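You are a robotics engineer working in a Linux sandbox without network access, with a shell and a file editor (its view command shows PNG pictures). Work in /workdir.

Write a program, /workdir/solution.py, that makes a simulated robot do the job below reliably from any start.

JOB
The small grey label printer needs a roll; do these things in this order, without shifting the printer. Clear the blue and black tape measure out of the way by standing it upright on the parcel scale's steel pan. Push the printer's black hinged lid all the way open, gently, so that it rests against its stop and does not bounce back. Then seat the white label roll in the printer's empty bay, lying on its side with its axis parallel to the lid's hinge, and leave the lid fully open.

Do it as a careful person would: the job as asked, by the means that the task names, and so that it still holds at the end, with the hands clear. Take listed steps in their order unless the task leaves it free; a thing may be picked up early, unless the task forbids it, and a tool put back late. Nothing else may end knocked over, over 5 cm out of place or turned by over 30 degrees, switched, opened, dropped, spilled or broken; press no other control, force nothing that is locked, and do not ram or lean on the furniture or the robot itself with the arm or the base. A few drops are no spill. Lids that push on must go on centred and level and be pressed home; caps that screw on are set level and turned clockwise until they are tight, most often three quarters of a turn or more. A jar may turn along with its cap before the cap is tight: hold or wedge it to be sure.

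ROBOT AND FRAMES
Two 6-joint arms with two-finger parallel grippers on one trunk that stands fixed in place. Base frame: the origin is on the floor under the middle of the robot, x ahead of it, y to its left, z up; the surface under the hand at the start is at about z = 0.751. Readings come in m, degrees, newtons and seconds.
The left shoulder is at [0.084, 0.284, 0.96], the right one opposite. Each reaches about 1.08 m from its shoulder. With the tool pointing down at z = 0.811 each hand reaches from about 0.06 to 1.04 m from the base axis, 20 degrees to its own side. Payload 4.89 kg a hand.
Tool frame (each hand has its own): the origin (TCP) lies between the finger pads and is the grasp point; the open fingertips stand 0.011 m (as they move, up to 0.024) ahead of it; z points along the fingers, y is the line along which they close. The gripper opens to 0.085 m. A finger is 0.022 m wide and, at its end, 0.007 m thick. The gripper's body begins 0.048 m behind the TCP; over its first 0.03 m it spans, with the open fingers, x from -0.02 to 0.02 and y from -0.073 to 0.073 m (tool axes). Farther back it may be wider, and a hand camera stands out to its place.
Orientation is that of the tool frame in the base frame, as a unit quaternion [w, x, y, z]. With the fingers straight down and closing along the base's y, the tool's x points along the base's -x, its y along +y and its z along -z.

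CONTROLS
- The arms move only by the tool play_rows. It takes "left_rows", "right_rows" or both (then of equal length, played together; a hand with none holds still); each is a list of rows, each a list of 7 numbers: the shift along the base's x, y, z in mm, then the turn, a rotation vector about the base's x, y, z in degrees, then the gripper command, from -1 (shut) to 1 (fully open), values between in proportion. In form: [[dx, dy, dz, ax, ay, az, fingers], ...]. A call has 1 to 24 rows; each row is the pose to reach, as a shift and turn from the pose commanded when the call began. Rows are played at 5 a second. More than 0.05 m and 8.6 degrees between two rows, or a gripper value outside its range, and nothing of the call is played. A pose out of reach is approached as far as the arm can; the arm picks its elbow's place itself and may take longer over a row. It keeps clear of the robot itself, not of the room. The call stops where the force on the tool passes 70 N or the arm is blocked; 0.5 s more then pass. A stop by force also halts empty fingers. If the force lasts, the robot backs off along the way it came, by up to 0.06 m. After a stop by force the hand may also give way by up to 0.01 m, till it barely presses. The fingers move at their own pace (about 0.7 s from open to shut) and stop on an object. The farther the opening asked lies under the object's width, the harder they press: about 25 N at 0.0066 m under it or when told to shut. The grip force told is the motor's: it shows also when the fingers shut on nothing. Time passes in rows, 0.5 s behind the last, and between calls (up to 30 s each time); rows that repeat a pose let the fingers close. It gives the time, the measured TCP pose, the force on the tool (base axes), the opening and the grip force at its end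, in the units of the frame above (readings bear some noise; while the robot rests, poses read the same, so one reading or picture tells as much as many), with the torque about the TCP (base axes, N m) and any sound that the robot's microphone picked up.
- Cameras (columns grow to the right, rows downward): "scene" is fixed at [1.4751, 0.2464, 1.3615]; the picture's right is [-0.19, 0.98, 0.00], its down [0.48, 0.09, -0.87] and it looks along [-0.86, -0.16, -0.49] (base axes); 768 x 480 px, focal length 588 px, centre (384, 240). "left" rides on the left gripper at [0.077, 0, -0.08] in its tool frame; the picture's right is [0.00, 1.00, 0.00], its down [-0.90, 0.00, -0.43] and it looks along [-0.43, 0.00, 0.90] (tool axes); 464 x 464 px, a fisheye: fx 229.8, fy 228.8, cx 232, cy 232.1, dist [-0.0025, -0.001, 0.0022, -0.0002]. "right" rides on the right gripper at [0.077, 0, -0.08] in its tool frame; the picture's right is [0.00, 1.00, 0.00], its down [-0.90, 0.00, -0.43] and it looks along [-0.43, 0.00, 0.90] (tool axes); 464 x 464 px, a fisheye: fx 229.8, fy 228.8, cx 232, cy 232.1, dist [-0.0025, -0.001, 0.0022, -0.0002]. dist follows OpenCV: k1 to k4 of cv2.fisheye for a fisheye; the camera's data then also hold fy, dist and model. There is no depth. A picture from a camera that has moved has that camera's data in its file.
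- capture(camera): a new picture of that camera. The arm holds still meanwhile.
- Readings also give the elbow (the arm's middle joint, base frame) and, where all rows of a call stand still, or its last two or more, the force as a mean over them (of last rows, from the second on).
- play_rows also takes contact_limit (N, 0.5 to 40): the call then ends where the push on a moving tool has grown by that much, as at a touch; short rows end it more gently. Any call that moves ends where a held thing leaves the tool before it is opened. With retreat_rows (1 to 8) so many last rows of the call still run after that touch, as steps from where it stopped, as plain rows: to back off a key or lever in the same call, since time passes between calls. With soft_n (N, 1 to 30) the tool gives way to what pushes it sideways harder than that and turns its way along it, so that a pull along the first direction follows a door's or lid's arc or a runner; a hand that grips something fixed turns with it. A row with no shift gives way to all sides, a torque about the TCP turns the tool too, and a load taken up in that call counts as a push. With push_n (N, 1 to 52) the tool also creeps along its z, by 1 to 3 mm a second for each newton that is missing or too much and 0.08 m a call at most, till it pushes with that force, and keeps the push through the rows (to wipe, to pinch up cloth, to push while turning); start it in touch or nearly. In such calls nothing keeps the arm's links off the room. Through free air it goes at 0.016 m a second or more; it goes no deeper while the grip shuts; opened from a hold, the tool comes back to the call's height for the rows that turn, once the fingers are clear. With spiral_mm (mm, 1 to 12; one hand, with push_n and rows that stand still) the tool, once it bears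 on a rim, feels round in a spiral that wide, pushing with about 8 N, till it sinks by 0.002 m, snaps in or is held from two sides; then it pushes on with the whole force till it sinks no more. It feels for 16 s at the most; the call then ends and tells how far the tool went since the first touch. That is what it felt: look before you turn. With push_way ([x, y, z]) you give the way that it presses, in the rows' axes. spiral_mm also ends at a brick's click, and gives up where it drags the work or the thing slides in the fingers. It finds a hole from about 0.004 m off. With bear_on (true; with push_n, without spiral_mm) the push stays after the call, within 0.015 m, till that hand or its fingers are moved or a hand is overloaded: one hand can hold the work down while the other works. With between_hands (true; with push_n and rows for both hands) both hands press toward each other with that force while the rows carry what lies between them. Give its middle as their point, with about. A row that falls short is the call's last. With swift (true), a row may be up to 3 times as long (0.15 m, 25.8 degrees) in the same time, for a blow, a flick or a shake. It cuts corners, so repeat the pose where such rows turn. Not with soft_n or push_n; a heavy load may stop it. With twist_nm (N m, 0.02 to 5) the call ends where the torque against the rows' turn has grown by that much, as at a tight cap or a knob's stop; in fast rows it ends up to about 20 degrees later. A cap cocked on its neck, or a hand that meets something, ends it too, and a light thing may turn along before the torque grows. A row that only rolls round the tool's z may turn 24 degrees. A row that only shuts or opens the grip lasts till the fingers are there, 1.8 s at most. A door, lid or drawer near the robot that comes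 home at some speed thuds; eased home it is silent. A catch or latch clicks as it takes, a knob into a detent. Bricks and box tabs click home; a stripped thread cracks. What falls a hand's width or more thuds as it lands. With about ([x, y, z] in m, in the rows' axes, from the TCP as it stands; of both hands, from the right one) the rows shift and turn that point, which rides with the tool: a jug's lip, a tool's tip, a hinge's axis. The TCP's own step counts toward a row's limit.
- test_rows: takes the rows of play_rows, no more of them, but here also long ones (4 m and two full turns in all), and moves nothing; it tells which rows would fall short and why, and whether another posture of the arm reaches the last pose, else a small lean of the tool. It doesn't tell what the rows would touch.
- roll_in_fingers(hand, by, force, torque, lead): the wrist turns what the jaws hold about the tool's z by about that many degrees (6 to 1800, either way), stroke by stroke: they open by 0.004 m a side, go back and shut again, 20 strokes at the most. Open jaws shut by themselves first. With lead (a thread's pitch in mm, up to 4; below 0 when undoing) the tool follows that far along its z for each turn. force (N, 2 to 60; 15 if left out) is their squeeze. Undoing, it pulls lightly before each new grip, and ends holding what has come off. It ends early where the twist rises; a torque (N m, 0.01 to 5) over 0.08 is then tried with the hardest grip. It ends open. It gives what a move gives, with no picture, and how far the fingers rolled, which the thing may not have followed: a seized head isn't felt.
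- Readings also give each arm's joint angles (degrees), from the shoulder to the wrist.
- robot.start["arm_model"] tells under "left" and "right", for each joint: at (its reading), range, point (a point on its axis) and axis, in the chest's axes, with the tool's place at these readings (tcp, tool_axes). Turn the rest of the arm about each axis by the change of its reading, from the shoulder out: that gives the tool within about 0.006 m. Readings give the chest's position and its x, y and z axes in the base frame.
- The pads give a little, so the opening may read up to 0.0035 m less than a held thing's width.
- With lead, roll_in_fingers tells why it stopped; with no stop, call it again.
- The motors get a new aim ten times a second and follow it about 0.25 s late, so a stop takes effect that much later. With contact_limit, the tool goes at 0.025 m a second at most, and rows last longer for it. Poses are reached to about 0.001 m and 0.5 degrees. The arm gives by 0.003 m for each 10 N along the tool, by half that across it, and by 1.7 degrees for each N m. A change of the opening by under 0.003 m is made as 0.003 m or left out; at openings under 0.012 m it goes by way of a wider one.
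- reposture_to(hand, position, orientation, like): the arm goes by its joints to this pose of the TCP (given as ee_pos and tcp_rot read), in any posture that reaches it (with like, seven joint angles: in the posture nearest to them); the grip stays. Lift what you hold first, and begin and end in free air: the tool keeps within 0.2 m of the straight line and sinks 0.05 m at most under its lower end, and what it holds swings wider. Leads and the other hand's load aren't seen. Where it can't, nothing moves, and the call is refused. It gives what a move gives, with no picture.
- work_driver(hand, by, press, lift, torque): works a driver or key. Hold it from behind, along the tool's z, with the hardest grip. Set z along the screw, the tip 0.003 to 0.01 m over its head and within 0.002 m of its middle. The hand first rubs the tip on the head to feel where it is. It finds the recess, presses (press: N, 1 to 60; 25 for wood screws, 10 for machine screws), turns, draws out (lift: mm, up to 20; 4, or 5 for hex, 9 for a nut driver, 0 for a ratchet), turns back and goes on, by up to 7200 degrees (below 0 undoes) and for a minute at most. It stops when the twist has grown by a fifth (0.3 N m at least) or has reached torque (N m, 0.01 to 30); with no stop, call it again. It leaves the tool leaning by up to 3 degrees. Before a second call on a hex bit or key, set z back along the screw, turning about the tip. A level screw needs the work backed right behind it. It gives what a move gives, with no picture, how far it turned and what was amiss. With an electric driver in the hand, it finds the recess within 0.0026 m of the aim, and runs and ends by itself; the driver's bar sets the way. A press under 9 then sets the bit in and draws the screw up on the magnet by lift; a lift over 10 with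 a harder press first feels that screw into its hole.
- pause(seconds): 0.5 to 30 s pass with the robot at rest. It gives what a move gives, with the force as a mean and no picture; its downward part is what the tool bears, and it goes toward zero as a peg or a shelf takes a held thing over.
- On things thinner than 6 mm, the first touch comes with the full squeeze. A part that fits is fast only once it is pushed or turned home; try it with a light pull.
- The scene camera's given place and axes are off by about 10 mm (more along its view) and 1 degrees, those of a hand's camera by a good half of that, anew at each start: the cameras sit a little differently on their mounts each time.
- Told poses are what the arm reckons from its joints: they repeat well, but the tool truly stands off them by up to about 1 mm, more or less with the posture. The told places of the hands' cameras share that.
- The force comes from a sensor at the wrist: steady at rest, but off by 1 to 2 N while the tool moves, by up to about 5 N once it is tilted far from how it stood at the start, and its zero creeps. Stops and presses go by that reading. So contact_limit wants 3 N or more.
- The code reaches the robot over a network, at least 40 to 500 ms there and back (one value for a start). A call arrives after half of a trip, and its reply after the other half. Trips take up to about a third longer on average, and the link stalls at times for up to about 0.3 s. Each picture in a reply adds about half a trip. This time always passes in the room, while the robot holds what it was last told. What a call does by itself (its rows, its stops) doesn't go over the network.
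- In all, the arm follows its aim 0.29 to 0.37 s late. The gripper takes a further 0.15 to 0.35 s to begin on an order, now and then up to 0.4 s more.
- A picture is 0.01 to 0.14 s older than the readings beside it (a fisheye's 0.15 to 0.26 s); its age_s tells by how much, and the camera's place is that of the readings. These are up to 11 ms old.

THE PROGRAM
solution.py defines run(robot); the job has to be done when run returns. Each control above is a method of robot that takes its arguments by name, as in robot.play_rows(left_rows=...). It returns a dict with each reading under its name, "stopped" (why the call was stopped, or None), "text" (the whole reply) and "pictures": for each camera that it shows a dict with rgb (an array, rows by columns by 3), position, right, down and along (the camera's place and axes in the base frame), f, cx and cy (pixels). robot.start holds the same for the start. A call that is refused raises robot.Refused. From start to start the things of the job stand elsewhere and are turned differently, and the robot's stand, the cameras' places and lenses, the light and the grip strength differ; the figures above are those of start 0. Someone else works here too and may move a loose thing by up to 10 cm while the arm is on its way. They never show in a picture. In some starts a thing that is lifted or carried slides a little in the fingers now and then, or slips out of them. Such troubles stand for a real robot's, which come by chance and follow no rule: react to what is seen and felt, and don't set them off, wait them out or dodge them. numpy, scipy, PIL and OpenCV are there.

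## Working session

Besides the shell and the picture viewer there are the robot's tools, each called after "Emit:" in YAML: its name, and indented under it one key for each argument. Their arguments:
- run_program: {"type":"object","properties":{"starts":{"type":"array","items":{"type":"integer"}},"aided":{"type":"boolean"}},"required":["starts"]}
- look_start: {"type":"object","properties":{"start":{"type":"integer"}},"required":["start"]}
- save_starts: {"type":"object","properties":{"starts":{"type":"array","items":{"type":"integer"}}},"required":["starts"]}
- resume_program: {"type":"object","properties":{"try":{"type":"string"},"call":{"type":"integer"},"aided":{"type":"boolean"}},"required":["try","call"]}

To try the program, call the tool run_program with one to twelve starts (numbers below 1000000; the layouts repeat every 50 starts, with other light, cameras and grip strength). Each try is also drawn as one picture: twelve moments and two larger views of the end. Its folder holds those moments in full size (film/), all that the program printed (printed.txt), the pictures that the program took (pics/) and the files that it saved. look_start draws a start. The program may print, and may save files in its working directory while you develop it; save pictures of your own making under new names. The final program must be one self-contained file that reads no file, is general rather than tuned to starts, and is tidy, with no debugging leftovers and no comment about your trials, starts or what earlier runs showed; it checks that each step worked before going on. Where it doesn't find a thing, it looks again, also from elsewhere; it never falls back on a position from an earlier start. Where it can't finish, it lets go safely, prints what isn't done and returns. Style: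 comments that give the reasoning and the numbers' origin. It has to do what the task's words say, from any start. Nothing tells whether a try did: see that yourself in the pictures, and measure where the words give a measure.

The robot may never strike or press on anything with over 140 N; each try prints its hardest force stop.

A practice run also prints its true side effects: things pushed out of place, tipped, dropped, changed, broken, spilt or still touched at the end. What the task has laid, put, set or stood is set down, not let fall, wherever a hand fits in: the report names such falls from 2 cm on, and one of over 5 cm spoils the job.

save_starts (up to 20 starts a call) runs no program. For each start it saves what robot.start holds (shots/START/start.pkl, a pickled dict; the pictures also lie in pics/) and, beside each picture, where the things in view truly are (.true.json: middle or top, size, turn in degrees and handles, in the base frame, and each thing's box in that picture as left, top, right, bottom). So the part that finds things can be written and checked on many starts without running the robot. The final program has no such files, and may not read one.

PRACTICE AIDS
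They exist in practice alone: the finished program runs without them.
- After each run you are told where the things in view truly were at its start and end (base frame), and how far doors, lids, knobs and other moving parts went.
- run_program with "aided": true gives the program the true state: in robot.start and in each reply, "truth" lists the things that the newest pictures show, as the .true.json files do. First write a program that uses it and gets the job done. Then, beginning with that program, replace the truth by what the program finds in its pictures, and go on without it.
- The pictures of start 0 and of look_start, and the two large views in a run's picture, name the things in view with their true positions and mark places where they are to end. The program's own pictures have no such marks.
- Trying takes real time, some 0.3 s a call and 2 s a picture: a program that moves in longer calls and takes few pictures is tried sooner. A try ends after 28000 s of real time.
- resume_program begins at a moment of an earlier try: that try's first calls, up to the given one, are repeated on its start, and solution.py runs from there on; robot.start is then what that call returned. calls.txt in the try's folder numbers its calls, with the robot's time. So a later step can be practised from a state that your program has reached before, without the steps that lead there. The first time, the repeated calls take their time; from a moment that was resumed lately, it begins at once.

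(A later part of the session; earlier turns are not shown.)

```bash
cd /workdir && ls && wc -l src/*.py && cat mk.sh && cat src/a_head.py src/a_geom.py src/a_model.py
```

```text
b1.py
brief.py
build.sh
calls.py
data.py
dev.py
ed.py
m.png
mk.sh
mkreplay.py
mkresume.py
mont.py
o0.txt
o1.txt
off.py
pics
rel.py
runs
shots
solution.py
src
src_v1
src_v2
src_v3
start0
summ.py
summ2.py
t1.py
t10.py
t11.py
t12.py
t13.py
t14.py
t2.py
t20.py
t21.py
t22.py
t23.py
t24.py
t25.py
t26.py
t27.py
t28.py
t29.py
t3.py
t30.py
t31.py
t32.py
t33.py
t34.py
t4.py
t40.py
t41.py
t42.py
t43.py
t44.py
t45.py
t46.py
t47.py
t48.py
t49.py
t5.py
t50.py
t51.py
t52.py
t6.py
t7.py
t8.py
t9.py
tapeset.py
v
    75 src/a_geom.py
     7 src/a_head.py
    58 src/a_model.py
   110 src/b_printer.py
   125 src/b_see.py
   187 src/b_things.py
    96 src/c_arm.py
   179 src/d_move.py
   148 src/e_plan.py
   407 src/f_job.py
   151 src/old_b_see.py
    14 src/x1.py
    28 src/x10.py
    19 src/x2.py
    25 src/x3.py
    22 src/x4.py
    18 src/x5.py
    41 src/x6.py
    11 src/x7.py
    12 src/x8.py
    33 src/x9.py
    42 src/x_common.py
    29 src/y1.py
    50 src/z_dev.py
  1887 total
#!/bin/bash
# ./mk.sh -> dev build; ./mk.sh final -> final build
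P="src/a_head.py src/a_geom.py src/a_model.py src/b_see.py src/b_printer.py src/b_things.py src/c_arm.py src/d_move.py src/e_plan.py src/f_job.py"
if [ "$1" = final ]; then cat $P | grep -v 'self\.note(' > solution.py; else cat $P src/z_dev.py $1 > solution.py; fi
python3 -m pyflakes solution.py 2>/dev/null || python3 -c "import ast;ast.parse(open('solution.py').read())"
"""Loads the label printer: the tape measure onto the scale, the lid open, the roll into the bay.

The printer is found by its two coloured keys and measured with a hand camera from several sides,
which also shows how that camera sits. The nearer arm does all the work. Every step begins with a
look: if that shows it done, the next one follows; if not, it is tried from what is seen. So a
thing that was moved or has slipped out is simply found and taken again.
"""
import contextlib
import functools
import itertools

import cv2
import numpy as np
from scipy import ndimage, optimize
from scipy.spatial.transform import Rotation

X, Y, Z = np.eye(3)


# ---------------------------------------------------------------- geometry

def unit(v):
    return v / np.maximum(np.linalg.norm(v, axis=-1, keepdims=True), 1e-12)


def pose(rot=np.eye(3), at=(0, 0, 0)):
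    out = np.eye(4)
    out[:3, :3], out[:3, 3] = rot, at
    return out


def shift(by):
    return pose(at=by)


def turn(axis, degrees):
    return pose(Rotation.from_rotvec(np.radians(degrees) * np.asarray(axis, float)).as_matrix())


def raised(by, place):
    return shift(by * Z) @ place


def about(point, rotation):
    return shift(point) @ rotation @ shift(-np.asarray(point))


def apply(frame, points):
    return np.asarray(points, float) @ frame[:3, :3].T + frame[:3, 3]


def placed(frames, points):
    """The points in each of many frames."""
    return points @ frames[:, :3, :3].transpose(0, 2, 1) + frames[:, None, :3, 3]


def inverse(frame):
    return np.linalg.inv(frame)


def apart(a, b):
    return np.linalg.norm(a[:3, 3] - b[:3, 3])


def turn_between(a, b):
    """Rotation vector (degrees, base axes) that takes pose a's attitude to pose b's."""
    return Rotation.from_matrix(b[:3, :3] @ a[:3, :3].T).as_rotvec(degrees=True)


def line(a, b, step=0.04, step_turn=7.0):
    """Poses on the straight way from a (left out) to b."""
    by, rot = b[:3, 3] - a[:3, 3], turn_between(a, b)
    n = int(max(np.linalg.norm(by) / step, np.linalg.norm(rot) / step_turn)) + 1
    return [pose((turn(rot, k / n) @ a)[:3, :3], a[:3, 3] + by * k / n) for k in range(1, n + 1)]


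def box_gap(points, frame, box):
    """Distance of points from a box (x0, x1, y0, y1, z0, z1) in that frame; below 0 inside."""
    local = (points - frame[:3, 3]) @ frame[:3, :3]
    out = np.maximum(np.array(box[0::2]) - local, local - np.array(box[1::2]))
    return np.linalg.norm(np.maximum(out, 0), axis=-1) + np.minimum(out.max(-1), 0)


# ---------------------------------------------------------------- the things and their sizes
# Sizes (m) are measured from hand camera pictures and by touch. The printer's frame has its origin
# in the middle of the hinge: u runs from the printer's front to the hinge, v along the hinge, z up.

BENCH_Z = 0.751  # about, in the base frame; the survey finds the true height
HINGE_UP, PAN_UP = 0.118, 0.061  # over the bench
TOP_Z, TOP_FRONT, TOP_REAR, TOP_HALF = 0.0055, -0.21, -0.1225, 0.0847  # the white top before the lid
LID_HALF = 0.0845
LID_AJAR, LID_STAYS, LID_STOP = 1.3, 66, 100  # degrees: the middle of the gap over its catch; where friction holds it; its stop
LID = (-0.1205, 0, -LID_HALF, LID_HALF, -0.005, 0.0045)
RIB_U, RIB_LENGTH, RIB_THICK = -0.1115, 0.06, 0.008  # the low grip on the lid
PAN = (-0.185, 0.185, -0.13, 0.13, -PAN_UP, 0)
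SCALE, PANEL_Z = (-0.195, 0.195, -0.205, 0.135, -PAN_UP, 0), -0.015  # with the panel in front
TAPE_FOOT, TAPE_THICK, TAPE_ACROSS = 0.0335, 0.032, 0.067
ROLL_RADIUS, ROLL_HALF = 0.04, 0.05
ROLL_SEATED = shift((-0.066, 0, -0.059)) @ turn(Z, 90)  # in the bay's cradle
PRINTER = (-0.212, 0.005, -0.085, 0.085, -0.115, TOP_Z)
PRINTER_PARTS = PRINTER, (-0.19, -0.16, -0.06, 0.06, 0, 0.014), (-0.285, -0.21, -0.065, 0.065, -0.115, -0.085)  # with keys and tray
# The printer has its fixed place on the packing bench, so the rest of the bench is known from it.
FURNITURE = [
    ("lamp post", (-0.395, -0.36, 0.224, 2, -0.12, 1.5)),  # widened outward, so that no arm reaches round behind it
    ("lamp switch", (-0.433, -0.395, 0.209, 0.267, 0.232, 0.32)),
    ("shut carton", (0.06, 0.30, -0.635, -0.165, -0.118, 0.133)),
    ("open carton", (-0.34, 0.03, -1.15, -0.56, -0.115, 0.235)),
    ("lamp boxes", (-0.45, -0.36, -1.1, -0.484, -0.118, 0.11)),
    ("socket", (-0.175, -0.065, 0.215, 0.31, -0.115, 0.02)),
    ("bench", (-0.78, 0.42, -2, 0.33, -0.2, -0.115))]


class Room:
    """What the arms have to keep clear of, and what loose things may rest on."""

    def __init__(self):
        self.bench = None  # the printer's frame as first found; it stays if the printer is nudged
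        self.printer = None
        self.pan = None
        self.things = {}  # name: (frame, box)

    def swing_lid(self, angle):
        self.things["lid"] = self.printer @ turn(Y, angle if angle > 10 else 0), (*LID[:5], 0.015)  # with its rib

    def obstacles(self):
        if self.bench is None:
            return [("anything on the bench", np.eye(4), (0.2, 2, -2, 2, 0, 1.11))]
        return ([(name, self.bench, box) for name, box in FURNITURE] + [("printer", self.printer, box) for box in PRINTER_PARTS]
                + [(name, *thing) for name, thing in self.things.items()])

    def clearance(self, points):
        return np.min([box_gap(points, frame, box) for _, frame, box in self.obstacles()], 0)

    def floor(self, points):
        """The height of the top that lies under each point."""
        height = np.full(points.shape[:-1], self.bench[2, 3] - HINGE_UP)
        for frame, box in ((self.pan, (*SCALE[:5], PANEL_Z)), (self.pan, PAN), (self.printer, PRINTER)):
            if frame is not None:
                height = np.where(box_gap(points, frame, (*box[:4], -9, 9)) < 0, frame[2, 3] + box[5], height)
        return height
```

```bash
cd /workdir && cat src/c_arm.py src/d_move.py
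```

```text
# ---------------------------------------------------------------- the arm's shape and reach

# Balls (x, y, z, radius; tool frame) that cover the open gripper, and then its camera and the last wrist link.
GRIPPER_BALLS = ([(x, y, 0.005, 0.0065) for x in (-0.005, 0.005) for y in (-0.046, 0.046)]
                 + [(0, y, z, r) for y in (-0.052, 0.052) for z, r in ((-0.014, 0.012), (-0.045, 0.024), (-0.075, 0.024))]
                 + [(0, 0, -0.07, 0.03)])
HAND_BALLS = np.array(GRIPPER_BALLS + [(0.085, 0, -0.095, 0.026), (-0.04, 0, -0.105, 0.034)]
                      + [(0, 0, z, 0.043) for z in (-0.11, -0.15, -0.19, -0.23, -0.26)])


class Arm:
    """Closed-form kinematics of one arm, in the elbow-up posture that it starts in.

    Three parallel joints swing in an upright plane that the first joint aims; the wrist stands
    out sideways from that plane. All lengths and signs are read from the robot's arm model.
    """

    def __init__(self, start, side):
        model = start["arm_model"][side]
        used = [0, 1, 3, 4, 5, 6]  # the third entry is a dummy joint
        point = np.array(model["point"])[used] + start["chest position"]
        axis = np.array(model["axis"])[used]
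        across = axis[1]
        self.limits = np.array(model["range"])[used]
        self.base = point[0]
        self.sense = np.sign(axis[0, 2])  # the two arms are mirror images
        self.out = (point - self.base) @ across
        flat = point - np.outer(self.out, across)
        self.upper, self.fore = np.linalg.norm(np.diff(flat[1:4], axis=0), axis=1)
        self.wrist = abs((point[5] - point[4]) @ axis[4])
        self.hand = abs((np.array(model["tcp"]) + start["chest position"] - point[4]) @ axis[5])

    def _plane(self, tcp, tool_z):
        """Heading of the arm's plane, its normal, and the direction of the middle wrist link."""
        centre = tcp - self.hand * tool_z - self.base
        span = np.maximum(np.hypot(centre[:, 0], centre[:, 1]), abs(self.out[4]) + 1e-6)
        heading = np.arctan2(centre[:, 1], centre[:, 0]) - np.arcsin(self.out[4] / span)
        across = np.stack([-np.sin(heading), np.cos(heading), 0 * heading], -1)
        return centre, heading, across, unit(np.cross(tool_z, across))

    def solve(self, poses):
        """For tool poses: joint angles, degrees left to the nearest limit, and covering balls."""
        poses = np.asarray(poses).reshape(-1, 4, 4)
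        tool_x, tool_y, tool_z, tcp = (poses[:, :3, k] for k in range(4))
        centre, heading, across, link = self._plane(tcp, tool_z)
        ahead = np.cross(across, Z)
        inner = centre - self.wrist * link
        r, h = (inner * ahead).sum(-1), inner[:, 2]
        cos_elbow = (r * r + h * h - self.upper ** 2 - self.fore ** 2) / (2 * self.upper * self.fore)
        bend = np.arccos(np.clip(cos_elbow, -1, 1))
        lean = np.arctan2(r, h) - np.arctan2(self.fore * np.sin(bend), self.upper + self.fore * np.cos(bend))
        q = np.degrees(np.stack([
            self.sense * heading, lean, bend,
            lean + bend + np.arctan2(link[:, 2], (link * ahead).sum(-1)),
            np.arccos(np.clip(self.sense * (tool_z * across).sum(-1), -1, 1)),
            self.sense * np.arctan2((tool_y * link).sum(-1), -(tool_x * link).sum(-1))], -1))
        spare = np.minimum(q - self.limits[:, 0], self.limits[:, 1] - q).min(-1)
        # The wrist is singular where the tool lies along the plane's normal: keep 20 degrees off.
        spare = np.minimum(spare, np.minimum(q[:, 4], 180 - q[:, 4]) - 20)
        spare = np.minimum(spare, q[:, 3] - 20)  # below that the hand folds back under the forearm
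        spare = np.where(np.hypot(centre[:, 0], centre[:, 1]) > 0.22, spare, -90)

        elbow = self.base + self.upper * (np.sin(lean)[:, None] * ahead + np.cos(lean)[:, None] * Z)
        wrist2 = self.base + inner
        wrist1 = wrist2 + (self.out[3] - self.out[4]) * across
        outward = -np.sign(self.out[4]) * across
        balls = [(self.base + t * (elbow - self.base) + self.out[1] * across, 0.062) for t in np.linspace(0, 1, 7)]
        balls += [(elbow + t * (wrist1 - elbow), 0.039) for t in np.linspace(0, 1, 21)]
        balls += [(elbow - 0.02 * outward, 0.06), (wrist1 + 0.02 * outward, 0.045), ((wrist1 + wrist2) / 2, 0.042), (wrist2 - 0.02 * link, 0.045),
                  (wrist2 + 0.04 * link, 0.042)]
        hand = np.einsum("nij,kj->nki", poses[:, :3, :3], HAND_BALLS[:, :3]) + tcp[:, None]
        centres = np.concatenate([hand, np.stack([c for c, _ in balls], 1)], 1)
        return q, spare, centres, np.r_[HAND_BALLS[:, 3], [radius for _, radius in balls]]

    def sweep(self, a, b, step=0.04):
        """Poses from a to b: the TCP goes straight and the last joint never passes its end stop."""
        rolls = self.solve([a, b])[0][:, 5] * self.sense
        t = np.linspace(0, 1, 121)[:, None]
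        tcp = a[:3, 3] + t * (b[:3, 3] - a[:3, 3])
        tool_z = unit(a[:3, 2] + t * (b[:3, 2] - a[:3, 2]))
        way = self.rolled(tcp, tool_z, rolls[0] + t[:, 0] * (rolls[1] - rolls[0]))
        turns = Rotation.from_matrix(way[1:, :3, :3] @ way[:-1, :3, :3].transpose(0, 2, 1)).magnitude()
        effort = np.cumsum(np.maximum(np.degrees(turns) / 6.0, np.linalg.norm(np.diff(tcp, axis=0), axis=1) / step))
        marks = np.linspace(0, effort[-1], int(effort[-1]) + 2)[1:-1]
        return list(way[np.searchsorted(effort, marks) + 1]) + [b]

    def rolled(self, tcp, tool_z, roll):
        """Tool poses from their places, directions and last joint angles."""
        link = self._plane(tcp, tool_z)[3]
        roll = np.radians(roll)[:, None]
        tool_x = -np.cos(roll) * link - np.sin(roll) * np.cross(tool_z, link)
        out = np.tile(np.eye(4), (len(tcp), 1, 1))
        out[:, :3] = np.stack([tool_x, np.cross(tool_z, tool_x), tool_z, tcp], -1)
        return out


# ---------------------------------------------------------------- moving

OPEN, SHUT = 1.0, -1.0
JAW = 0.085  # full opening
SAG = 0.025  # about the height at which a load is carried over things


class Failed(Exception):
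    """Something did not work this time."""


class Stuck(Exception):
    """The job cannot be finished."""


def first(choices, what):
    for choice in choices:
        return choice
    raise Failed("the arm has no room or reach to " + what)


def jaws(width):
    """Gripper command for that opening."""
    return float(np.clip(2 * width / JAW - 1, SHUT, OPEN))


class Hand:
    """One arm with its gripper. The room tells what it has to keep clear of."""

    def __init__(self, robot, side, room):
        self.robot, self.side, self.room = robot, side, room
        self.arm = Arm(robot.start, side)
        self.other = None
        self.grip = OPEN
        self.load = None  # what it carries: middle (tool frame), radius, width between the fingers
        self.read(robot.start)
        self.aim = self.pose  # the commanded pose, from which rows count

    def read(self, reply):
        rot = Rotation.from_quat(np.roll(reply[self.side + "_tcp_rot"], -1)).as_matrix()
        self.pose = pose(rot, reply[self.side + "_ee_pos"])
        self.force = np.array(reply[self.side + "_force"])
        self.gap = reply[self.side + "_finger_gap"]

    def holds(self):
        return self.load is not None and abs(self.gap - self.load[2]) < 0.006

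    def play(self, poses, grip=None, **options):
        """Goes through these poses; returns why it was stopped, or None."""
        self.grip = self.grip if grip is None else grip
        for begin in range(0, len(poses), 24):
            part = poses[begin:begin + 24]
            rows = [[*(1000 * (p[:3, 3] - self.aim[:3, 3])), *turn_between(self.aim, p), self.grip] for p in part]
            reply = self.robot.play_rows(**{self.side + "_rows": np.round(rows, 3).tolist()}, **options)
            self.read(reply)
            # A row out of reach is cut short without a stop being told, so compare for oneself.
            stopped = reply["stopped"] or ("it fell short" if apart(self.pose, part[-1]) > 0.015 else None)
            self.aim = self.pose if stopped else part[-1]
            if self.load and not self.holds():
                raise Failed("the load has slipped out of the fingers")
            if stopped:
                return stopped
        return None

    def set_grip(self, grip):
        self.load = None
        self.play([self.aim] * 4, grip)

    def feel(self):
        """The force at rest, which is much steadier than that read in motion."""
        self.read(self.robot.pause(seconds=0.5))
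        return self.force

    def go(self, goal, step=0.02, **options):
        """Straight to the goal, so far a row."""
        return self.play(line(self.aim, goal, step), **options)

    def touch(self, goal, step, limit=3):
        """Straight toward the goal until something is in the way; tells whether something was.

        The force reading wavers in motion, so a touch counts only when a second try gets no farther.
        """
        for attempt in range(8):
            before = self.pose
            if not self.go(goal, min(step, 0.001) if attempt else step, contact_limit=limit + 0.5 * (attempt > 0)):
                return False
            if attempt and apart(self.pose, before) < 0.0015:
                break
        return True

    def room_left(self, poses, touching=()):
        """For each pose, the least distance to anything in the room; below 0 also when out of reach.

        The gripper may come near the things named in touching.
        """
        poses = np.asarray(poses).reshape(-1, 4, 4)
        _, spare, centres, radii = self.arm.solve(poses)
        left = (spare - 4) * 0.002  # a degree of joint travel counts like 2 mm of room
        for name, frame, box in self.room.obstacles():
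            skip = len(GRIPPER_BALLS) if name in touching else 0
            left = np.minimum(left, (box_gap(centres[:, skip:], frame, box) - radii[skip:]).min(1))
        if self.load:
            left = np.minimum(left, self.room.clearance(placed(poses, self.load[0][None])[:, 0]) - self.load[1])
        _, _, others, other_radii = self.other.arm.solve(self.other.pose)
        between = np.linalg.norm(centres[:, ::2, None] - others[0, ::2], axis=-1) - radii[::2, None] - other_radii[::2]
        return np.minimum(left, between.min((1, 2)) - 0.03)

    def ranked(self, options, touching=(), least=0.002, start=None):
        """The options that leave that much room, the best first, each as its cost, poses and note."""
        options = list(options)
        if not options:
            return []
        dislikes, poses, notes = zip(*options)
        poses = np.array(poses)
        room = self.room_left(poses, touching).reshape(poses.shape[:2]).min(1)
        rolls = self.arm.solve(poses)[0][:, 5].reshape(poses.shape[:2])
        rolling = abs(np.diff(rolls, prepend=self.arm.solve(self.aim if start is None else start)[0][0, 5])).sum(1)
        cost = np.array(dislikes) + 0.05 * np.exp((least - room) / 0.01) + 2e-5 * rolling
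        return [(cost[k], poses[k], notes[k]) for k in np.argsort(cost) if room[k] >= least and abs(rolls[k]).max() < 165]

    def route(self, start, goal):
        """A clear way, or None. Two via poses are bent away from what is in the way."""
        needed = min(0.02, *(self.room_left([start, goal]) - 0.004))
        rolls = self.arm.solve([start, goal])[0][:, 5] * self.arm.sense
        t = np.array([[0.25], [0.75]])
        vias = np.c_[start[:3, 3] + t * (goal - start)[:3, 3], start[:3, 2] + t * (goal - start)[:3, 2], rolls[0] + t * (rolls[1] - rolls[0])]
        spread = np.array([0.08, 0.08, 0.08, 0.2, 0.2, 0.0, 25.0])  # of a via's place, direction and roll

        def rate(trial):
            stops = [start, *self.arm.rolled(trial[:, :3], unit(trial[:, 3:6]), trial[:, 6]), goal]
            way = [p for a, b in zip(stops, stops[1:]) for p in self.arm.sweep(a, b)]
            left = self.room_left(way)
            return 0.04 * len(way) + 10 * np.maximum(0.04 - left, 0).sum() + 100 * max(needed - left.min(), 0), way, left.min()

        best = rate(vias)
        dice = np.random.default_rng(0)
        for attempt in range(600):
            if best[2] > 0.035 or (attempt > 120 and best[2] >= needed):
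                break
            trial = vias + dice.normal(size=vias.shape) * spread * dice.uniform(0.2, 1.2) * (dice.random(vias.shape) < 0.5)
            rated = rate(trial)
            if rated[0] < best[0]:
                vias, best = trial, rated
        return best[1] if best[2] >= needed else None

    def travel(self, goals, grip=None):
        """To the first of the goals that there is a way to. It leads through free air, so nothing should stop it."""
        way = first(filter(None, (self.route(self.aim, goal) for goal in goals)), "get there")
        stopped = self.play([*way, way[-1], way[-1]], grip)
        if stopped:
            raise Failed("the %s arm did not get through: %s" % (self.side, stopped))
        self.aim = self.pose  # at rest in free air the two agree; this clears what earlier stops left unknown

    def low_way(self, goal):
        """A way for the load: if there is room, straight and just clear of things, so that it has not far to fall."""
        way = np.array([self.aim, *self.arm.sweep(self.aim, goal, 0.03)])
        middles = placed(way, self.load[0][None])
        heights = self.room.bench[2, 3] + np.arange(-0.05, 0.3, 0.004)
        clear = self.room.clearance(middles * (1, 1, 0) + heights[:, None] * Z) > self.load[1] + 0.01
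        span = np.linalg.norm(middles[..., :2] - middles[:, 0, :2], axis=-1)
        way[:, 2, 3] += (heights[clear.argmax(1)] - span).max(1) - middles[:, 0, 2]  # slopes of 45 degrees at most
        stops = [self.aim, *way, goal]
        if self.room_left(way).min() > min(0.008, self.room_left([way[0], goal]).min() - 0.002) > -0.004:
            return [p for a, b in zip(stops, stops[1:]) for p in line(a, b, 0.045)]
        return line(self.aim, way[0]) + first(filter(None, [self.route(way[0], goal)]), "carry its load")

    def carry(self, goal):
        """Takes the load to the goal, or over it. A load that has slid down in the fingers is felt
        when it meets something, before it is dragged, and is carried higher from there on."""
        for _ in range(4):
            if not self.play([*self.low_way(goal), goal, goal], contact_limit=5):
                self.aim = self.pose
                return
            self.other.robot.job.note("SAG")  # self.note(
            self.go(raised(SAG, self.aim), 0.01)
            goal = raised(SAG, goal)
            self.load[0][:] -= SAG * self.aim[2, :3]
        raise Failed("the load keeps meeting something")
```

```bash
cd /workdir && cat src/e_plan.py
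```

```text
# ---------------------------------------------------------------- ways to take hold
# Each generator yields (dislike, poses, note). The dislike is counted against the room, in metres,
# that the poses leave round the arm; the note tells the caller what was chosen.

DOWN = turn(Y, 180)  # fingers down, closing along y
HAND_EYE = (0.077, 0, -0.08)
FINGERTIP_HALF = 0.011
FULCRUM = RIB_U - 0.0175  # safely on the white top, with the finger still beside the rib
ROCKS = 14, 20  # degrees of rocking over it: these lift the rib by 4 and 6 mm, and the catch lets go at 3
# The bay is too narrow for the gripper's links, so the roll is let go half-way in and slides the rest
# of the way into its cradle. With the fingertips 15 mm past its middle, it may slide a little unharmed.
ROLL_PAST, ROLL_RELEASE = 0.015, (-0.062, 0, -0.0023)


def tip(opening):
    """How far the fingertips stand ahead of the TCP: they swing on links 57 mm long."""
    return np.sqrt(0.0571 ** 2 - (opening / 2 - 0.005) ** 2) - 0.0325


def slant(tool):
    """0 with the fingers straight down, 1 with them level."""
    return 1 + tool[2, 2]


def viewpoints(target, distance, earlier):
    """Poses from which the hand camera sees the target clear of the fingers: the more upright,
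    and the less like the earlier poses, the better."""
    def traits(look):
        return np.r_[0.3 * look[:3, 0], 0.6 * look[:3, 2], 1.2 * unit(apply(look, HAND_EYE) - target)]

    known = [traits(look) for look in earlier]
    leans = [np.eye(4)] + [turn(apply(turn(Z, way), X), lean) for lean in (12, 24, 36) for way in range(0, 360, 30)]
    for lean, yaw in itertools.product(leans, range(0, 360, 30)):
        look = shift(target) @ lean @ turn(Z, yaw) @ DOWN @ shift((0.25 * distance - 0.06, 0, -distance))
        new = np.linalg.norm(traits(look) - known, axis=1).min() if known else 0
        yield 0.05 * slant(look) - 0.04 * min(new, 1.2), [look], None


def tape_grasps(tape):
    """By its two flat faces, the hand leaning freely in their plane; where that fails, across its rim.

    A tilt out of that plane, which only long reaches need, tips it over its foot's edge into
    line with the pads. The note is the hold: the tool's pose in its frame, and the width.
    """
    for flip, lean in itertools.product((0, 180), range(-180, 180, 5)):
        hold = turn(Y, lean) @ shift(0.008 * Z) @ turn(Z, flip) @ DOWN
        for tilt in range(-18, 19, 3) if tape[2, 2] > 0.99 and abs(lean) <= 40 else [0]:
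            grasp = tape @ about((0, -0.014 * np.sign(tilt), 0.008 - TAPE_FOOT), turn(X, tilt)) @ hold
            eased = about(grasp[:3, 3], turn(tape[:3, 0], 5 * np.sign(tilt))) @ grasp
            yield 0.001 * abs(tilt) + 0.02 * slant(grasp), [eased @ shift(-0.055 * Z), grasp, raised(0.025, eased)], (hold, TAPE_THICK)
    spans = shift((-0.001, 0, -0.005)), turn(Y, 90)  # from end to end; from foot to top
    for span, flip, lean, back in itertools.product(spans, (90, 270), range(-180, 180, 8), (0.009, 0.016)):
        hold = span @ turn(X, lean) @ shift(back * Z) @ turn(Z, flip) @ DOWN
        for tilt in range(-16, 17, 8) if slant(tape @ hold) < 0.5 else ():
            grasp = tape @ hold @ about((back + 0.004) * Z, turn(X, tilt))
            yield 0.09 + 2 * back + 0.002 * abs(tilt), [grasp @ shift(-0.055 * Z), grasp, raised(0.025, grasp)], (hold, TAPE_ACROSS)


def tape_placings(room, hold, rests=Tape.rests[:1]):
    """Anywhere well inside the pan, the nearer its middle the better, facing any way.

    If it is laid on a side there, its top should face the robot, for the next hold to stand it up.
    """
    for rest, yaw in itertools.product(rests, range(0, 360, 20)):
        middle = room.pan @ turn(Z, yaw) @ shift(Tape.height(rest) * Z) @ rest
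        for x, y in itertools.product(np.linspace(-0.09, 0.09, 5), np.linspace(-0.05, 0.05, 3)):
            tape = shift(room.pan[:3, :2] @ (x, y)) @ middle
            down = tape @ hold
            if slant(down) < 0.85:
                yield 0.1 * np.hypot(x, y) + 0.02 * slant(down) + 0.05 * tape[0, 2], [raised(0.03, down), down, down @ shift(-0.07 * Z)], tape


def tape_stopovers(room, hold):
    return tape_placings(room, hold, Tape.rests[1:])


def roll_grasps(roll):
    """Across the roll, the fingertips just past its middle."""
    for end, lean, spin in itertools.product((0, 180), range(-84, 85, 6), range(0, 360, 10)):
        hold = turn(Y, lean) @ DOWN @ shift((ROLL_PAST - tip(2 * ROLL_RADIUS)) * Z)
        grasp = roll @ turn(Z, end) @ turn(X, spin) @ hold
        if slant(grasp) < 0.6:
            yield 0.06 * slant(grasp) + 0.0006 * abs(lean), [grasp @ shift(-0.07 * Z), grasp, raised(0.03, grasp)], (hold, 2 * ROLL_RADIUS)


def roll_placings(room, hold):
    """As deep into the bay as the gripper fits. The hand leans to the front, away from the open lid."""
    for way in (90, -90) if slant(hold) < 0.05 else ():
        seat = room.printer @ shift(ROLL_RELEASE) @ turn(Y, -13) @ turn(Z, way) @ hold
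        above = shift(-0.012 * room.printer[:3, 0]) @ raised(0.09, seat)
        yield 0, [above, seat, above], room.printer @ ROLL_SEATED


def roll_stopovers(room, hold):
    """On its side on the free mat before the printer and the scale."""
    for v, yaw in itertools.product((-0.3, -0.2, -0.1), range(0, 360, 20)):
        roll = room.bench @ shift((-0.55, v, ROLL_RADIUS - HINGE_UP)) @ turn(Z, yaw)
        down = roll @ hold
        yield 0.06 * slant(down), [raised(0.035, down), down, down @ shift(-0.08 * Z)], roll


def rocked(printer, pinch, angle):
    return printer @ about((FULCRUM, 0, TOP_Z + 0.009), turn(Y, -angle)) @ inverse(printer) @ pinch


def rib_levers(printer):
    """The rib pinched by its ends, one fingertip's front corner resting on the white top before the lid.

    Rocking over that corner prises the lid up against the printer's own body. A plain pull would
    lift the printer where the catch holds more than the printer's 14 N.
    """
    stances = (8, 4, 0), (8, 8, 0), (8, 12, 0), (8, 15, 0), (8, 18, 0.5), (10, 21, 1), (12, 24, 1), (14, 27, 1)
    for side, (yaw, tilt, lean) in itertools.product((1, -1), stances):
        attitude = turn(X, side * lean) @ turn(Z, side * yaw) @ turn(Y, -tilt) @ DOWN
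        corner = apply(attitude, (FINGERTIP_HALF, side * 0.032, tip(RIB_LENGTH) + 0.001))
        u = FULCRUM - corner[0]
        for flip in (0, 180):
            pinch = printer @ shift((u, side * (u - RIB_U) * np.tan(np.radians(yaw)), TOP_Z - corner[2])) @ attitude @ turn(Z, flip)
            far = rocked(printer, pinch, ROCKS[-1])
            yield 0.0008 * abs(tilt - 12) + 0.004 * (yaw - 8), [raised(0.025, pinch), pinch, far, raised(0.025, far)], None


def lid_hook(printer, side, flip, low, high, angle, inward):
    """The open gripper astride the lid's side, a corner of the lower fingertip under the lid and so
    far in from its edge. As the lid rises the hand leans over, swings round to the front, and rolls
    to lay the finger flat against the lid and to keep the upper finger off it.

    low and high are its yaw and lean with the lid half open and upright.
    """
    yaw = np.interp(angle, (45, 90), (low[0], high[0]))
    lean = np.interp(angle, (5, 15, 45, 90), (48, low[1], low[1], high[1]))
    roll = np.interp(angle, (10, 40, 90), (35, 0, -20))
    attitude = turn(Z, -side * yaw) @ turn(X, side * lean) @ turn(Z, side * roll) @ DOWN
    corner = np.array([FINGERTIP_HALF, -side * JAW / 2, tip(JAW)])
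    at = apply(turn(Y, angle), (-0.110, side * (inward - LID_HALF), -TOP_Z))
    return printer @ shift(at) @ attitude @ shift(-corner) @ turn(Z, flip)


def lid_sweeps(printer):
    """From either side. The more squarely from the side, the deeper the corner gets into the gap;
    the flatter the finger, the less it wedges the printer aside."""
    highs = (60, 45), (75, 50), (82, 58), (85, 66)
    for side, flip, yaw, lean, high in itertools.product((1, -1), (0, 180), range(45, 71, 5), (48, 54, 60), highs):
        hook = functools.partial(lid_hook, printer, side, flip, (yaw, lean), high)
        poses = [raised(0.035, hook(0, -0.012)), hook(0, 0), hook(15, 0.003), hook(50, 0.012), hook(103, 0.012), hook(95, 0.012) @ shift(-0.05 * Z)]
        yield 0.0005 * (yaw - lean) + 0.0002 * abs(high[0] - 75), poses, hook
```

```bash
cd /workdir && cat src/f_job.py
```

```text
# ---------------------------------------------------------------- the job

TRIES = 10  # at one step; a thing that is moved or slips out costs one


class Job:
    def __init__(self, robot):
        self.robot, self.room = robot, Room()
        self.hands = left, right = [Hand(robot, side, self.room) for side in ("left", "right")]
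        left.other, right.other = right, left
        self.hand = left
        self.quirks = {name: Quirks() for name in ("scene", "left", "right")}
        self.tape, self.roll = Tape(), Roll()
        self.last_seen = {}  # by a loose thing's name: where it was last seen, put or lost
        self.lid_touched = self.stop_felt = False

    # ------------------------------------------------------------ looking

    def view(self, camera=None):
        camera = camera or self.hand.side
        return View(self.robot.capture(camera=camera)["pictures"][camera], self.quirks[camera])

    def look(self, target, distance, earlier, least=0.025):
        """A view of the target, unlike those from the earlier poses; its own pose is added to them."""
        hand = self.hand
        hand.travel((place for farther in (0, 0.06, 0.12)
                     for _, (place,), _ in hand.ranked(viewpoints(target, distance + farther, earlier), least=least)[:16:4]), OPEN)
        earlier.append(hand.aim)
        return self.view()

    def find_printer(self):
        """A first guess of its frame, from the start's pictures or else from looks round high over the bench."""
        views = {name: View(picture, self.quirks[name]) for name, picture in self.robot.start["pictures"].items()}
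        lookouts = [(hand, shift((x, y * side, 1.25)) @ turn(Z, heading) @ turn(Y, -25) @ turn(Z, 90 * side) @ DOWN)
                    for heading in (20, -20) for hand, side, x, y in ((self.hands[1], -1, 0.45, 0.12), (self.hands[0], 1, 0.35, 0.15))]
        while True:
            # The hand cameras are nearer and better placed than the scene camera, so they go first.
            guesses = [(name != "scene", merit, frame) for name, view in views.items() for frame, merit in [spot_printer(view)] if merit]
            if guesses:
                self.room.printer = self.room.bench = max(guesses, key=lambda guess: guess[:2])[2]
                return
            if not lookouts:
                raise Failed("the printer is not to be seen")
            hand, place = lookouts.pop(0)
            hand.travel([place])
            views = {name: self.view(name) for name in (hand.side, "scene")}

    def choose_hand(self):
        """The arm nearer to the printer does the job; the other draws back."""
        rib = apply(self.room.printer, (RIB_U, 0, 0))
        self.hand = min(self.hands, key=lambda hand: np.linalg.norm(hand.arm.base - rib))
        self.draw_back(self.hand.other)

    def draw_back(self, hand):
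        """High up and out to its own side. Where there is no way, the hand may as well stay."""
        side = np.sign(hand.arm.base[1])
        rests = [(0.05 * (0.5 - y), [shift((x, side * y, 1.24)) @ DOWN], None) for x in (0.3, 0.42) for y in (0.2, 0.3, 0.4, 0.5)]
        with contextlib.suppress(Failed):
            hand.travel([rest for _, (rest,), _ in hand.ranked(rests, least=0.04)], OPEN)

    def survey(self):
        """Views from several sides fix the printer, and how the camera sits, to under a millimetre."""
        room = self.room
        room.things[Tape.name] = room.printer, (*LID[:4], 0, 0.08)  # until it is seen: anywhere on the lid
        views, places = [], []
        for aside, distance in ((0, 0.2), (0, 0.15), (-0.07, 0.13), (0.07, 0.13), (0, 0.13), (-0.05, 0.15), (0.05, 0.15), (0, 0.17)):
            view = self.look(apply(room.printer, (-0.16, aside, 0)), distance, places, least=0.03 if views else 0.05)
            view.quirks.mount[:] = 0  # each fit begins anew, so that a poor one does not mislead the next
            guess, merit = spot_printer(view)
            if not merit:  # glare can hide the keys
                continue
            views.append(view)
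            room.printer, fitting = fit_printer(views, guess, slice(0, 10))
            room.bench = room.printer
            self.note("survey", fitting)
            if fitting > 260:  # of 60 marks a view
                top = apply(room.printer, grid([-0.14], (-0.03, 0, 0.03), TOP_Z))
                white = np.median([view.colour(top) for view in views], (0, 1))
                views[0].quirks.white = white / white.mean()
                return
        raise Failed("the printer's outline does not fit its pictures")

    def check_printer(self, earlier):
        """Looks whether the printer still stands where it did. Gives the view and the lid's angle."""
        room = self.room
        for _ in range(4):
            view = self.look(apply(room.printer, (-0.09, 0, 0.02)), 0.17, earlier)
            for guess in (room.printer, spot_printer(view, room.printer[2, 3])[0]):
                frame, fitting = (None, 0) if guess is None else fit_printer([view], guess, slice(7, 10))
                if fitting > 38:
                    if abs(apply(frame - room.printer, corners(LID))).max() > 0.0015:  # less is this one view's error
                        room.printer = frame
                    angle = lid_angle(view, frame)
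                    room.swing_lid(angle)
                    self.note("check", fitting, angle)
                    return view, angle
        raise Failed("the printer's outline does not fit its pictures")

    def find_pan(self):
        room, places = self.room, []
        for u, v in ((-0.2, -0.33), (-0.3, -0.3), (-0.12, -0.3), (-0.2, -0.42), (-0.2, -0.2), (-0.35, -0.38), (-0.5, -0.3)):
            target = apply(room.bench, (u, v, PAN_UP - HINGE_UP))
            pan, merit = spot_pan(self.look(target, 0.27, places), target[2])
            self.note("pan", merit, frame=pan, name="scale platter")
            if merit > max(0.58 - 0.02 * len(places), 0.45):  # true pans show 0.45 to 0.9 of their outline, false ones under 0.4
                room.pan, room.things["scale"] = pan, (pan, SCALE)
                return
        raise Failed("the scale's pan is not to be seen")

    def locate(self, thing, likely):
        """The thing's frame, and three views that agree on it.

        Looks where it was last, or else at the likely place, and then all over the bench.
        """
        room, overviews = self.room, []
        last = self.last_seen.get(thing.name, likely)
        tour = apply(room.bench, [(u, v, -0.06) for u, v in ((-0.18, -0.33), (-0.5, -0.3), (-0.45, 0), (-0.15, 0.08), (0.1, 0), (-0.6, -0.55))])
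        for target in (last, last, *tour) * 2:
            with contextlib.suppress(Failed):  # a place that the arm cannot look at is passed over
                views = [self.look(target, 0.22, overviews)]
                glimpse, places = thing.spot(views, room.floor, target, 0.35), overviews[-1:]
                self.note("glimpse", frame=glimpse, name=thing.name, views=views, thing=thing)
                while glimpse is not None and len(views) < 5:
                    views.append(self.look(glimpse[:3, 3], 0.14, places))
                    frame = thing.spot(views[-3:], room.floor, glimpse[:3, 3], 0.15) if len(views) > 2 else None
                    if len(views) > 2: self.note("found", frame=frame, name=thing.name, views=views[-3:], thing=thing)
                    if frame is not None:
                        self.remember(thing, frame)
                        return frame, views[-3:]
        raise Stuck("the %s is not to be seen" % thing.name)

    def remember(self, thing, frame):
        self.room.things[thing.name] = frame, thing.box
        self.last_seen[thing.name] = frame[:3, 3]

    # ------------------------------------------------------------ taking and setting down

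    def plan(self, thing, grasps, placings):
        """The best way to take the thing that can end in one of the placings, or None."""
        hand, plans, holds = self.hand, [], set()
        for cost, taking, (hold, width) in hand.ranked(grasps, [thing.name]):
            if hold.tobytes() not in holds and all(cost < total for total, _ in plans):
                holds.add(hold.tobytes())
                onward = hand.ranked(placings(self.room, hold), (thing.name, "printer", "lid"), start=taking[1])
                plans += [(cost + more, (taking, width, placing, end)) for more, placing, end in onward[:1]]
        return min(plans, key=lambda plan: plan[0])[1] if plans else None

    def move(self, thing, frame, views, grasps, placings, put, stopovers):
        """One try at bringing the thing to its place. If no hold that it offers will do for that,
        it is laid down in a way that offers a better one. The caller looks what came of it."""
        hand, grasps = self.hand, list(grasps)
        plan = self.plan(thing, grasps, placings)
        if plan is None:
            plan, put = self.plan(thing, grasps, stopovers), self.set_down
        if plan is None:
            raise Failed("the arm has no room or reach to take the %s" % thing.name)
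        taking, width, placing, end = plan
        try:
            self.take(thing, frame, views, taking, width)
            hand.carry(placing[0])
            put(*placing[1:])
            self.remember(thing, end)
        finally:
            if hand.load:
                self.put_back(thing, taking)

    def take(self, thing, frame, views, taking, width):
        """Picks the thing up, if a last look from just above still shows it there."""
        hand, room = self.hand, self.room
        hand.travel(taking[:1], OPEN)
        view = self.view()
        resting = abs(frame[2, 3] - thing.height(frame) - room.floor(frame[:3, 3])) < 1e-6
        better = thing.refine([*views, view, view], frame, FINE, room.floor if resting else None)
        self.note("near", frame=better, name=thing.name, views=[view], thing=thing)
        if thing.merit(view, better) < 0.9 or apart(better, frame) > 0.008:
            raise Failed("the %s has moved" % thing.name)
        near, grasp, lifted = better @ inverse(frame) @ taking
        hand.go(near)
        if not hand.touch(grasp, 0.005, 4) or apart(hand.pose, grasp) < 0.003:
            hand.set_grip(SHUT)
            hand.load = (inverse(grasp) @ better)[:3, 3], thing.radius, width
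        self.note("grip", np.degrees(np.arccos(-grasp[2, 2])))
        if not hand.holds():
            hand.set_grip(OPEN)
            hand.go(near)
            raise Failed("the fingers did not get round the %s" % thing.name)
        del room.things[thing.name]
        hand.go(lifted, 0.01)

    def set_down(self, down, away):
        """Lets go only once the thing is felt to stand."""
        hand = self.hand
        if not hand.touch(raised(-0.015, down), 0.002):
            raise Failed("nothing is felt under the load")
        self.note("down", (hand.pose - down)[2, 3])
        hand.set_grip(OPEN)
        hand.go(raised(max((hand.pose - down)[2, 3], 0), away))

    def put_back(self, thing, taking):
        """After a carry that failed: what is still held goes back where it was taken from."""
        hand = self.hand
        near, grasp, lifted = taking
        with contextlib.suppress(Failed):
            if hand.holds():
                hand.carry(lifted)
                self.set_down(grasp, near)
        self.let_go()
        under = hand.pose[:3, 3] * (1, 1, 0) + (self.room.floor(hand.pose[:3, 3]) + 0.04) * Z
        self.remember(thing, shift(under))

    def let_go(self):
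        """Lowers what is still held onto whatever is under it, opens the fingers and draws them back."""
        hand = self.hand
        if hand.load:
            with contextlib.suppress(Failed):
                if hand.holds():
                    hand.touch(raised(-0.3, hand.aim), 0.004)
            hand.set_grip(OPEN)
            hand.touch(hand.aim @ shift(-0.05 * Z), 0.005, 6)

    # ------------------------------------------------------------ the tape measure

    def clear_tape(self):
        room = self.room
        if room.pan is None:
            self.find_pan()
        tape, views = self.locate(self.tape, apply(room.printer, (-0.06, 0, 0.04)))
        # Within 18 degrees of upright it can only be standing on its foot; 45 mm is more than half its length.
        if tape[2, 2] > 0.95 and box_gap(tape[:3, 3], room.pan, (*PAN[:4], -1, 0.1)) < -0.045:
            return True
        self.move(self.tape, tape, views, tape_grasps(tape), tape_placings, self.set_down, tape_stopovers)
        return False

    # ------------------------------------------------------------ the lid

    def unlatch(self):
        """Prises the lid out of its catch, which then holds it ajar."""
        hand, room = self.hand, self.room
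        _, (above, pinch, *_), _ = first(hand.ranked(rib_levers(room.printer), ("printer", "lid"), least=0), "take the lid by its rib")
        hand.travel([above], jaws(0.07))
        hand.touch(raised(0.004, pinch), 0.005, 4)
        if not hand.touch(raised(-0.01, pinch), 0.001, 8 if self.lid_touched else 3):  # a lid left ajar is pressed shut first
            hand.go(above)
            raise Failed("the printer's top is not felt")
        error = (hand.pose - pinch)[2, 3] - (tip(RIB_LENGTH) - tip(hand.gap)) * pinch[2, 2]
        self.note("touch", error, np.degrees(np.arccos(-pinch[2, 2])))
        pinch = raised(error, pinch)
        if not self.lid_touched:  # touch gives the height better than pictures do
            rise = error - hand.gap * abs(pinch[2, 1])  # where the hand leans, the other finger touched first
            room.printer, room.bench = raised(rise, room.printer), raised(rise, room.bench)
        self.lid_touched = True
        for angle in ROCKS:
            far = raised(0.001, rocked(room.printer, pinch, angle))
            hand.go(pinch)
            hand.set_grip(SHUT)
            hand.play(line(pinch, far, step_turn=4.1) + [far] * 2 + [raised(0.003, far)] * 3)
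            self.note("rocked")
            pull = hand.force[2]
            hand.set_grip(jaws(0.074))
            self.note("let go", hand.force[2] - pull)
            if hand.force[2] - pull < 4:  # that last lift takes up to 3.4 N with a free lid, 5 N or more with a caught one
                break
        hand.go(raised(0.024, far))

    def find_gap(self, hook):
        """Feels at three heights for the gap under the lid that is ajar. Leaves the fingertip's
        corner where it gets in deepest, and tells how deep that is."""
        hand = self.hand

        def probe(angle):
            hand.go(hook(angle, -0.002))
            hand.touch(hook(angle, 0.005), 0.0005)
            self.note("probe", angle, (hand.pose - hook(angle, 0))[:3, 3] @ (hook(angle, 1) - hook(angle, 0))[:3, 3])
            return (hand.pose - hook(angle, 0))[:3, 3] @ (hook(angle, 1) - hook(angle, 0))[:3, 3]

        depths = {angle: probe(angle) for angle in (LID_AJAR + 0.45, LID_AJAR - 0.45, LID_AJAR)}
        best, depth = max(depths, key=depths.get), depths[LID_AJAR]
        for _ in range(3):
            if depth < depths[best] - 0.0003:
                depth = probe(best)
        if depth < 0.0015:  # against a shut lid the pad gives by under 1 mm
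            hand.go(hook(LID_AJAR, -0.012))
            hand.go(raised(0.035, hand.aim))
            raise Failed("the lid has not come out of its catch")
        return depth

    def sweep_lid(self, start):
        """Gets a fingertip under the lid's edge at that angle, swings the lid up, and eases it against its stop."""
        hand, printer = self.hand, self.room.printer
        self.stop_felt = False
        _, _, hook = first(hand.ranked(lid_sweeps(printer), ("printer", "lid")), "lift the lid")
        hand.travel([raised(0.035, hook(start, -0.012))], OPEN)
        hand.go(hook(start, -0.012))
        way = []
        if start == LID_AJAR:
            # The corner lifts the lid till that stays up by itself, and drops back to get a deeper hold in free air.
            depth = self.find_gap(hook)
            self.note("entry", depth, hook.args[1:3], np.ravel(hook.args[3:]))
            way = [hook(a, depth + np.interp(a, (5, 15, 45), (0, 0.001, 0.003))) for a in np.arange(start, LID_STAYS, 2)]
            way += [hook(LID_STAYS - back, depth + 0.002) for back in (2, 4, 6)]
            start = LID_STAYS - 8
        way += [hook(a, 0.012) for a in np.r_[start:LID_STOP - 5:2, LID_STOP - 5]]
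        stopped = hand.play(way, contact_limit=6)
        self.note("arc %s" % stopped)
        if not stopped:
            free = hand.feel()
            for angle in np.arange(LID_STOP - 4.5, LID_STOP + 4, 0.5):
                hand.play([hook(angle, 0.012)] * 3)
                if (free - hand.force) @ printer[:3, 0] > 2:  # the printer would slide at 8 N
                    self.stop_felt = True
                    break
            self.note("stop", angle)
            hand.go(hook(LID_STOP - 5, 0.012), 0.002)
        hand.go(hand.aim @ shift(-0.05 * Z))

    def open_lid(self):
        """A picture may be off by 8 degrees, so that the lid lies at its stop has to be felt as well."""
        angle = self.check_printer([])[1]
        if self.stop_felt and angle > LID_STOP - 10:
            return True
        if angle < 20:
            self.unlatch()
        self.sweep_lid(LID_AJAR if angle < 20 else min(angle, LID_STOP) - 15)
        self.room.swing_lid(LID_STOP)
        return False

    # ------------------------------------------------------------ the roll

    def lower_into_bay(self, seat, above):
        """The side guides leave 6 mm at each end; if the roll lands on one or on the rim, it is tried a little aside."""
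        hand = self.hand
        for aside in ((0, 0), (0, 0.005), (0, -0.005), (-0.004, 0), (0.004, 0), (0, 0.012), (0, -0.012)):
            place = shift(self.room.printer[:3, :2] @ aside) @ seat
            hand.go(raised(0.06, place), 0.01)
            hand.touch(place, 0.004, 3.5)
            self.note("seat", (hand.pose - seat)[2, 3])
            if (hand.pose - place)[2, 3] < 0.003:
                hand.set_grip(jaws(hand.gap + 0.004))  # the bay has no room for more
                hand.go(raised(0.045, place), 0.01)
                hand.go(above, grip=OPEN)
                return
        hand.go(raised(0.06, place), 0.01)
        hand.go(above)
        raise Failed("the roll does not go down into the bay")

    def roll_is_seated(self):
        """Whether two views show it level in the cradle, between the side guides and along the hinge."""
        places = []
        views = [self.check_printer(places)[0] for _ in range(2)]
        seated = self.room.printer @ ROLL_SEATED
        roll = self.roll.refine(views, seated, ROUGH[1:] + FINE, lambda points: seated[2, 3] - ROLL_RADIUS)
        self.note("bay", (inverse(seated) @ roll)[:3, 3], frame=roll, name="roll", views=views, thing=self.roll)
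        seen = np.mean([self.roll.merit(view, roll) for view in views]) > 0.7  # about 1.2 with the roll, 0.3 without
        return seen and apart(roll, seated) < 0.01 and abs(roll[:3, 0] @ seated[:3, 0]) > 0.995

    def seat_roll(self):
        room = self.room
        if Roll.name in self.last_seen and box_gap(self.last_seen[Roll.name], room.printer, PRINTER) < 0.1 and self.roll_is_seated():
            self.remember(self.roll, room.printer @ ROLL_SEATED)
            return True
        roll, views = self.locate(self.roll, apply(room.bench, (-0.5, -0.2, -0.03)))
        self.move(self.roll, roll, views, roll_grasps(roll), roll_placings, self.lower_into_bay, roll_stopovers)
        return False

    # ------------------------------------------------------------ all of it

    def get_bearings(self):
        if self.room.printer is None:
            self.find_printer()
            self.note("first")
            self.choose_hand()
        self.survey()
        return True

    def see_through(self, step):
        """A step looks whether it is done and tells so; if it is not, it makes one try."""
        trouble = "it does not stay as it is put"
        for _ in range(TRIES):
            try:
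                if step():
                    return
            except (Failed, self.robot.Refused) as mishap:
                trouble = str(mishap)
                self.note("TROUBLE %s" % trouble)
        raise Stuck(trouble)

    def run(self):
        steps = [("stand the tape measure on the pan", self.clear_tape), ("open the lid", self.open_lid), ("seat the roll", self.seat_roll)]
        undone = {name for name, _ in steps}
        try:
            self.see_through(self.get_bearings)
            for name, step in steps + steps[1::-1]:  # at the end, the earlier steps must still hold
                undone.add(name)
                self.see_through(step)
                undone.remove(name)
        except Stuck as trouble:
            print("Giving up: %s. Not done: %s." % (trouble, "; ".join(name for name, _ in steps if name in undone)))
        with contextlib.suppress(self.robot.Refused):
            self.let_go()
            self.draw_back(self.hand)
        self.note("end")


def run(robot):
    Job(robot).run()
```

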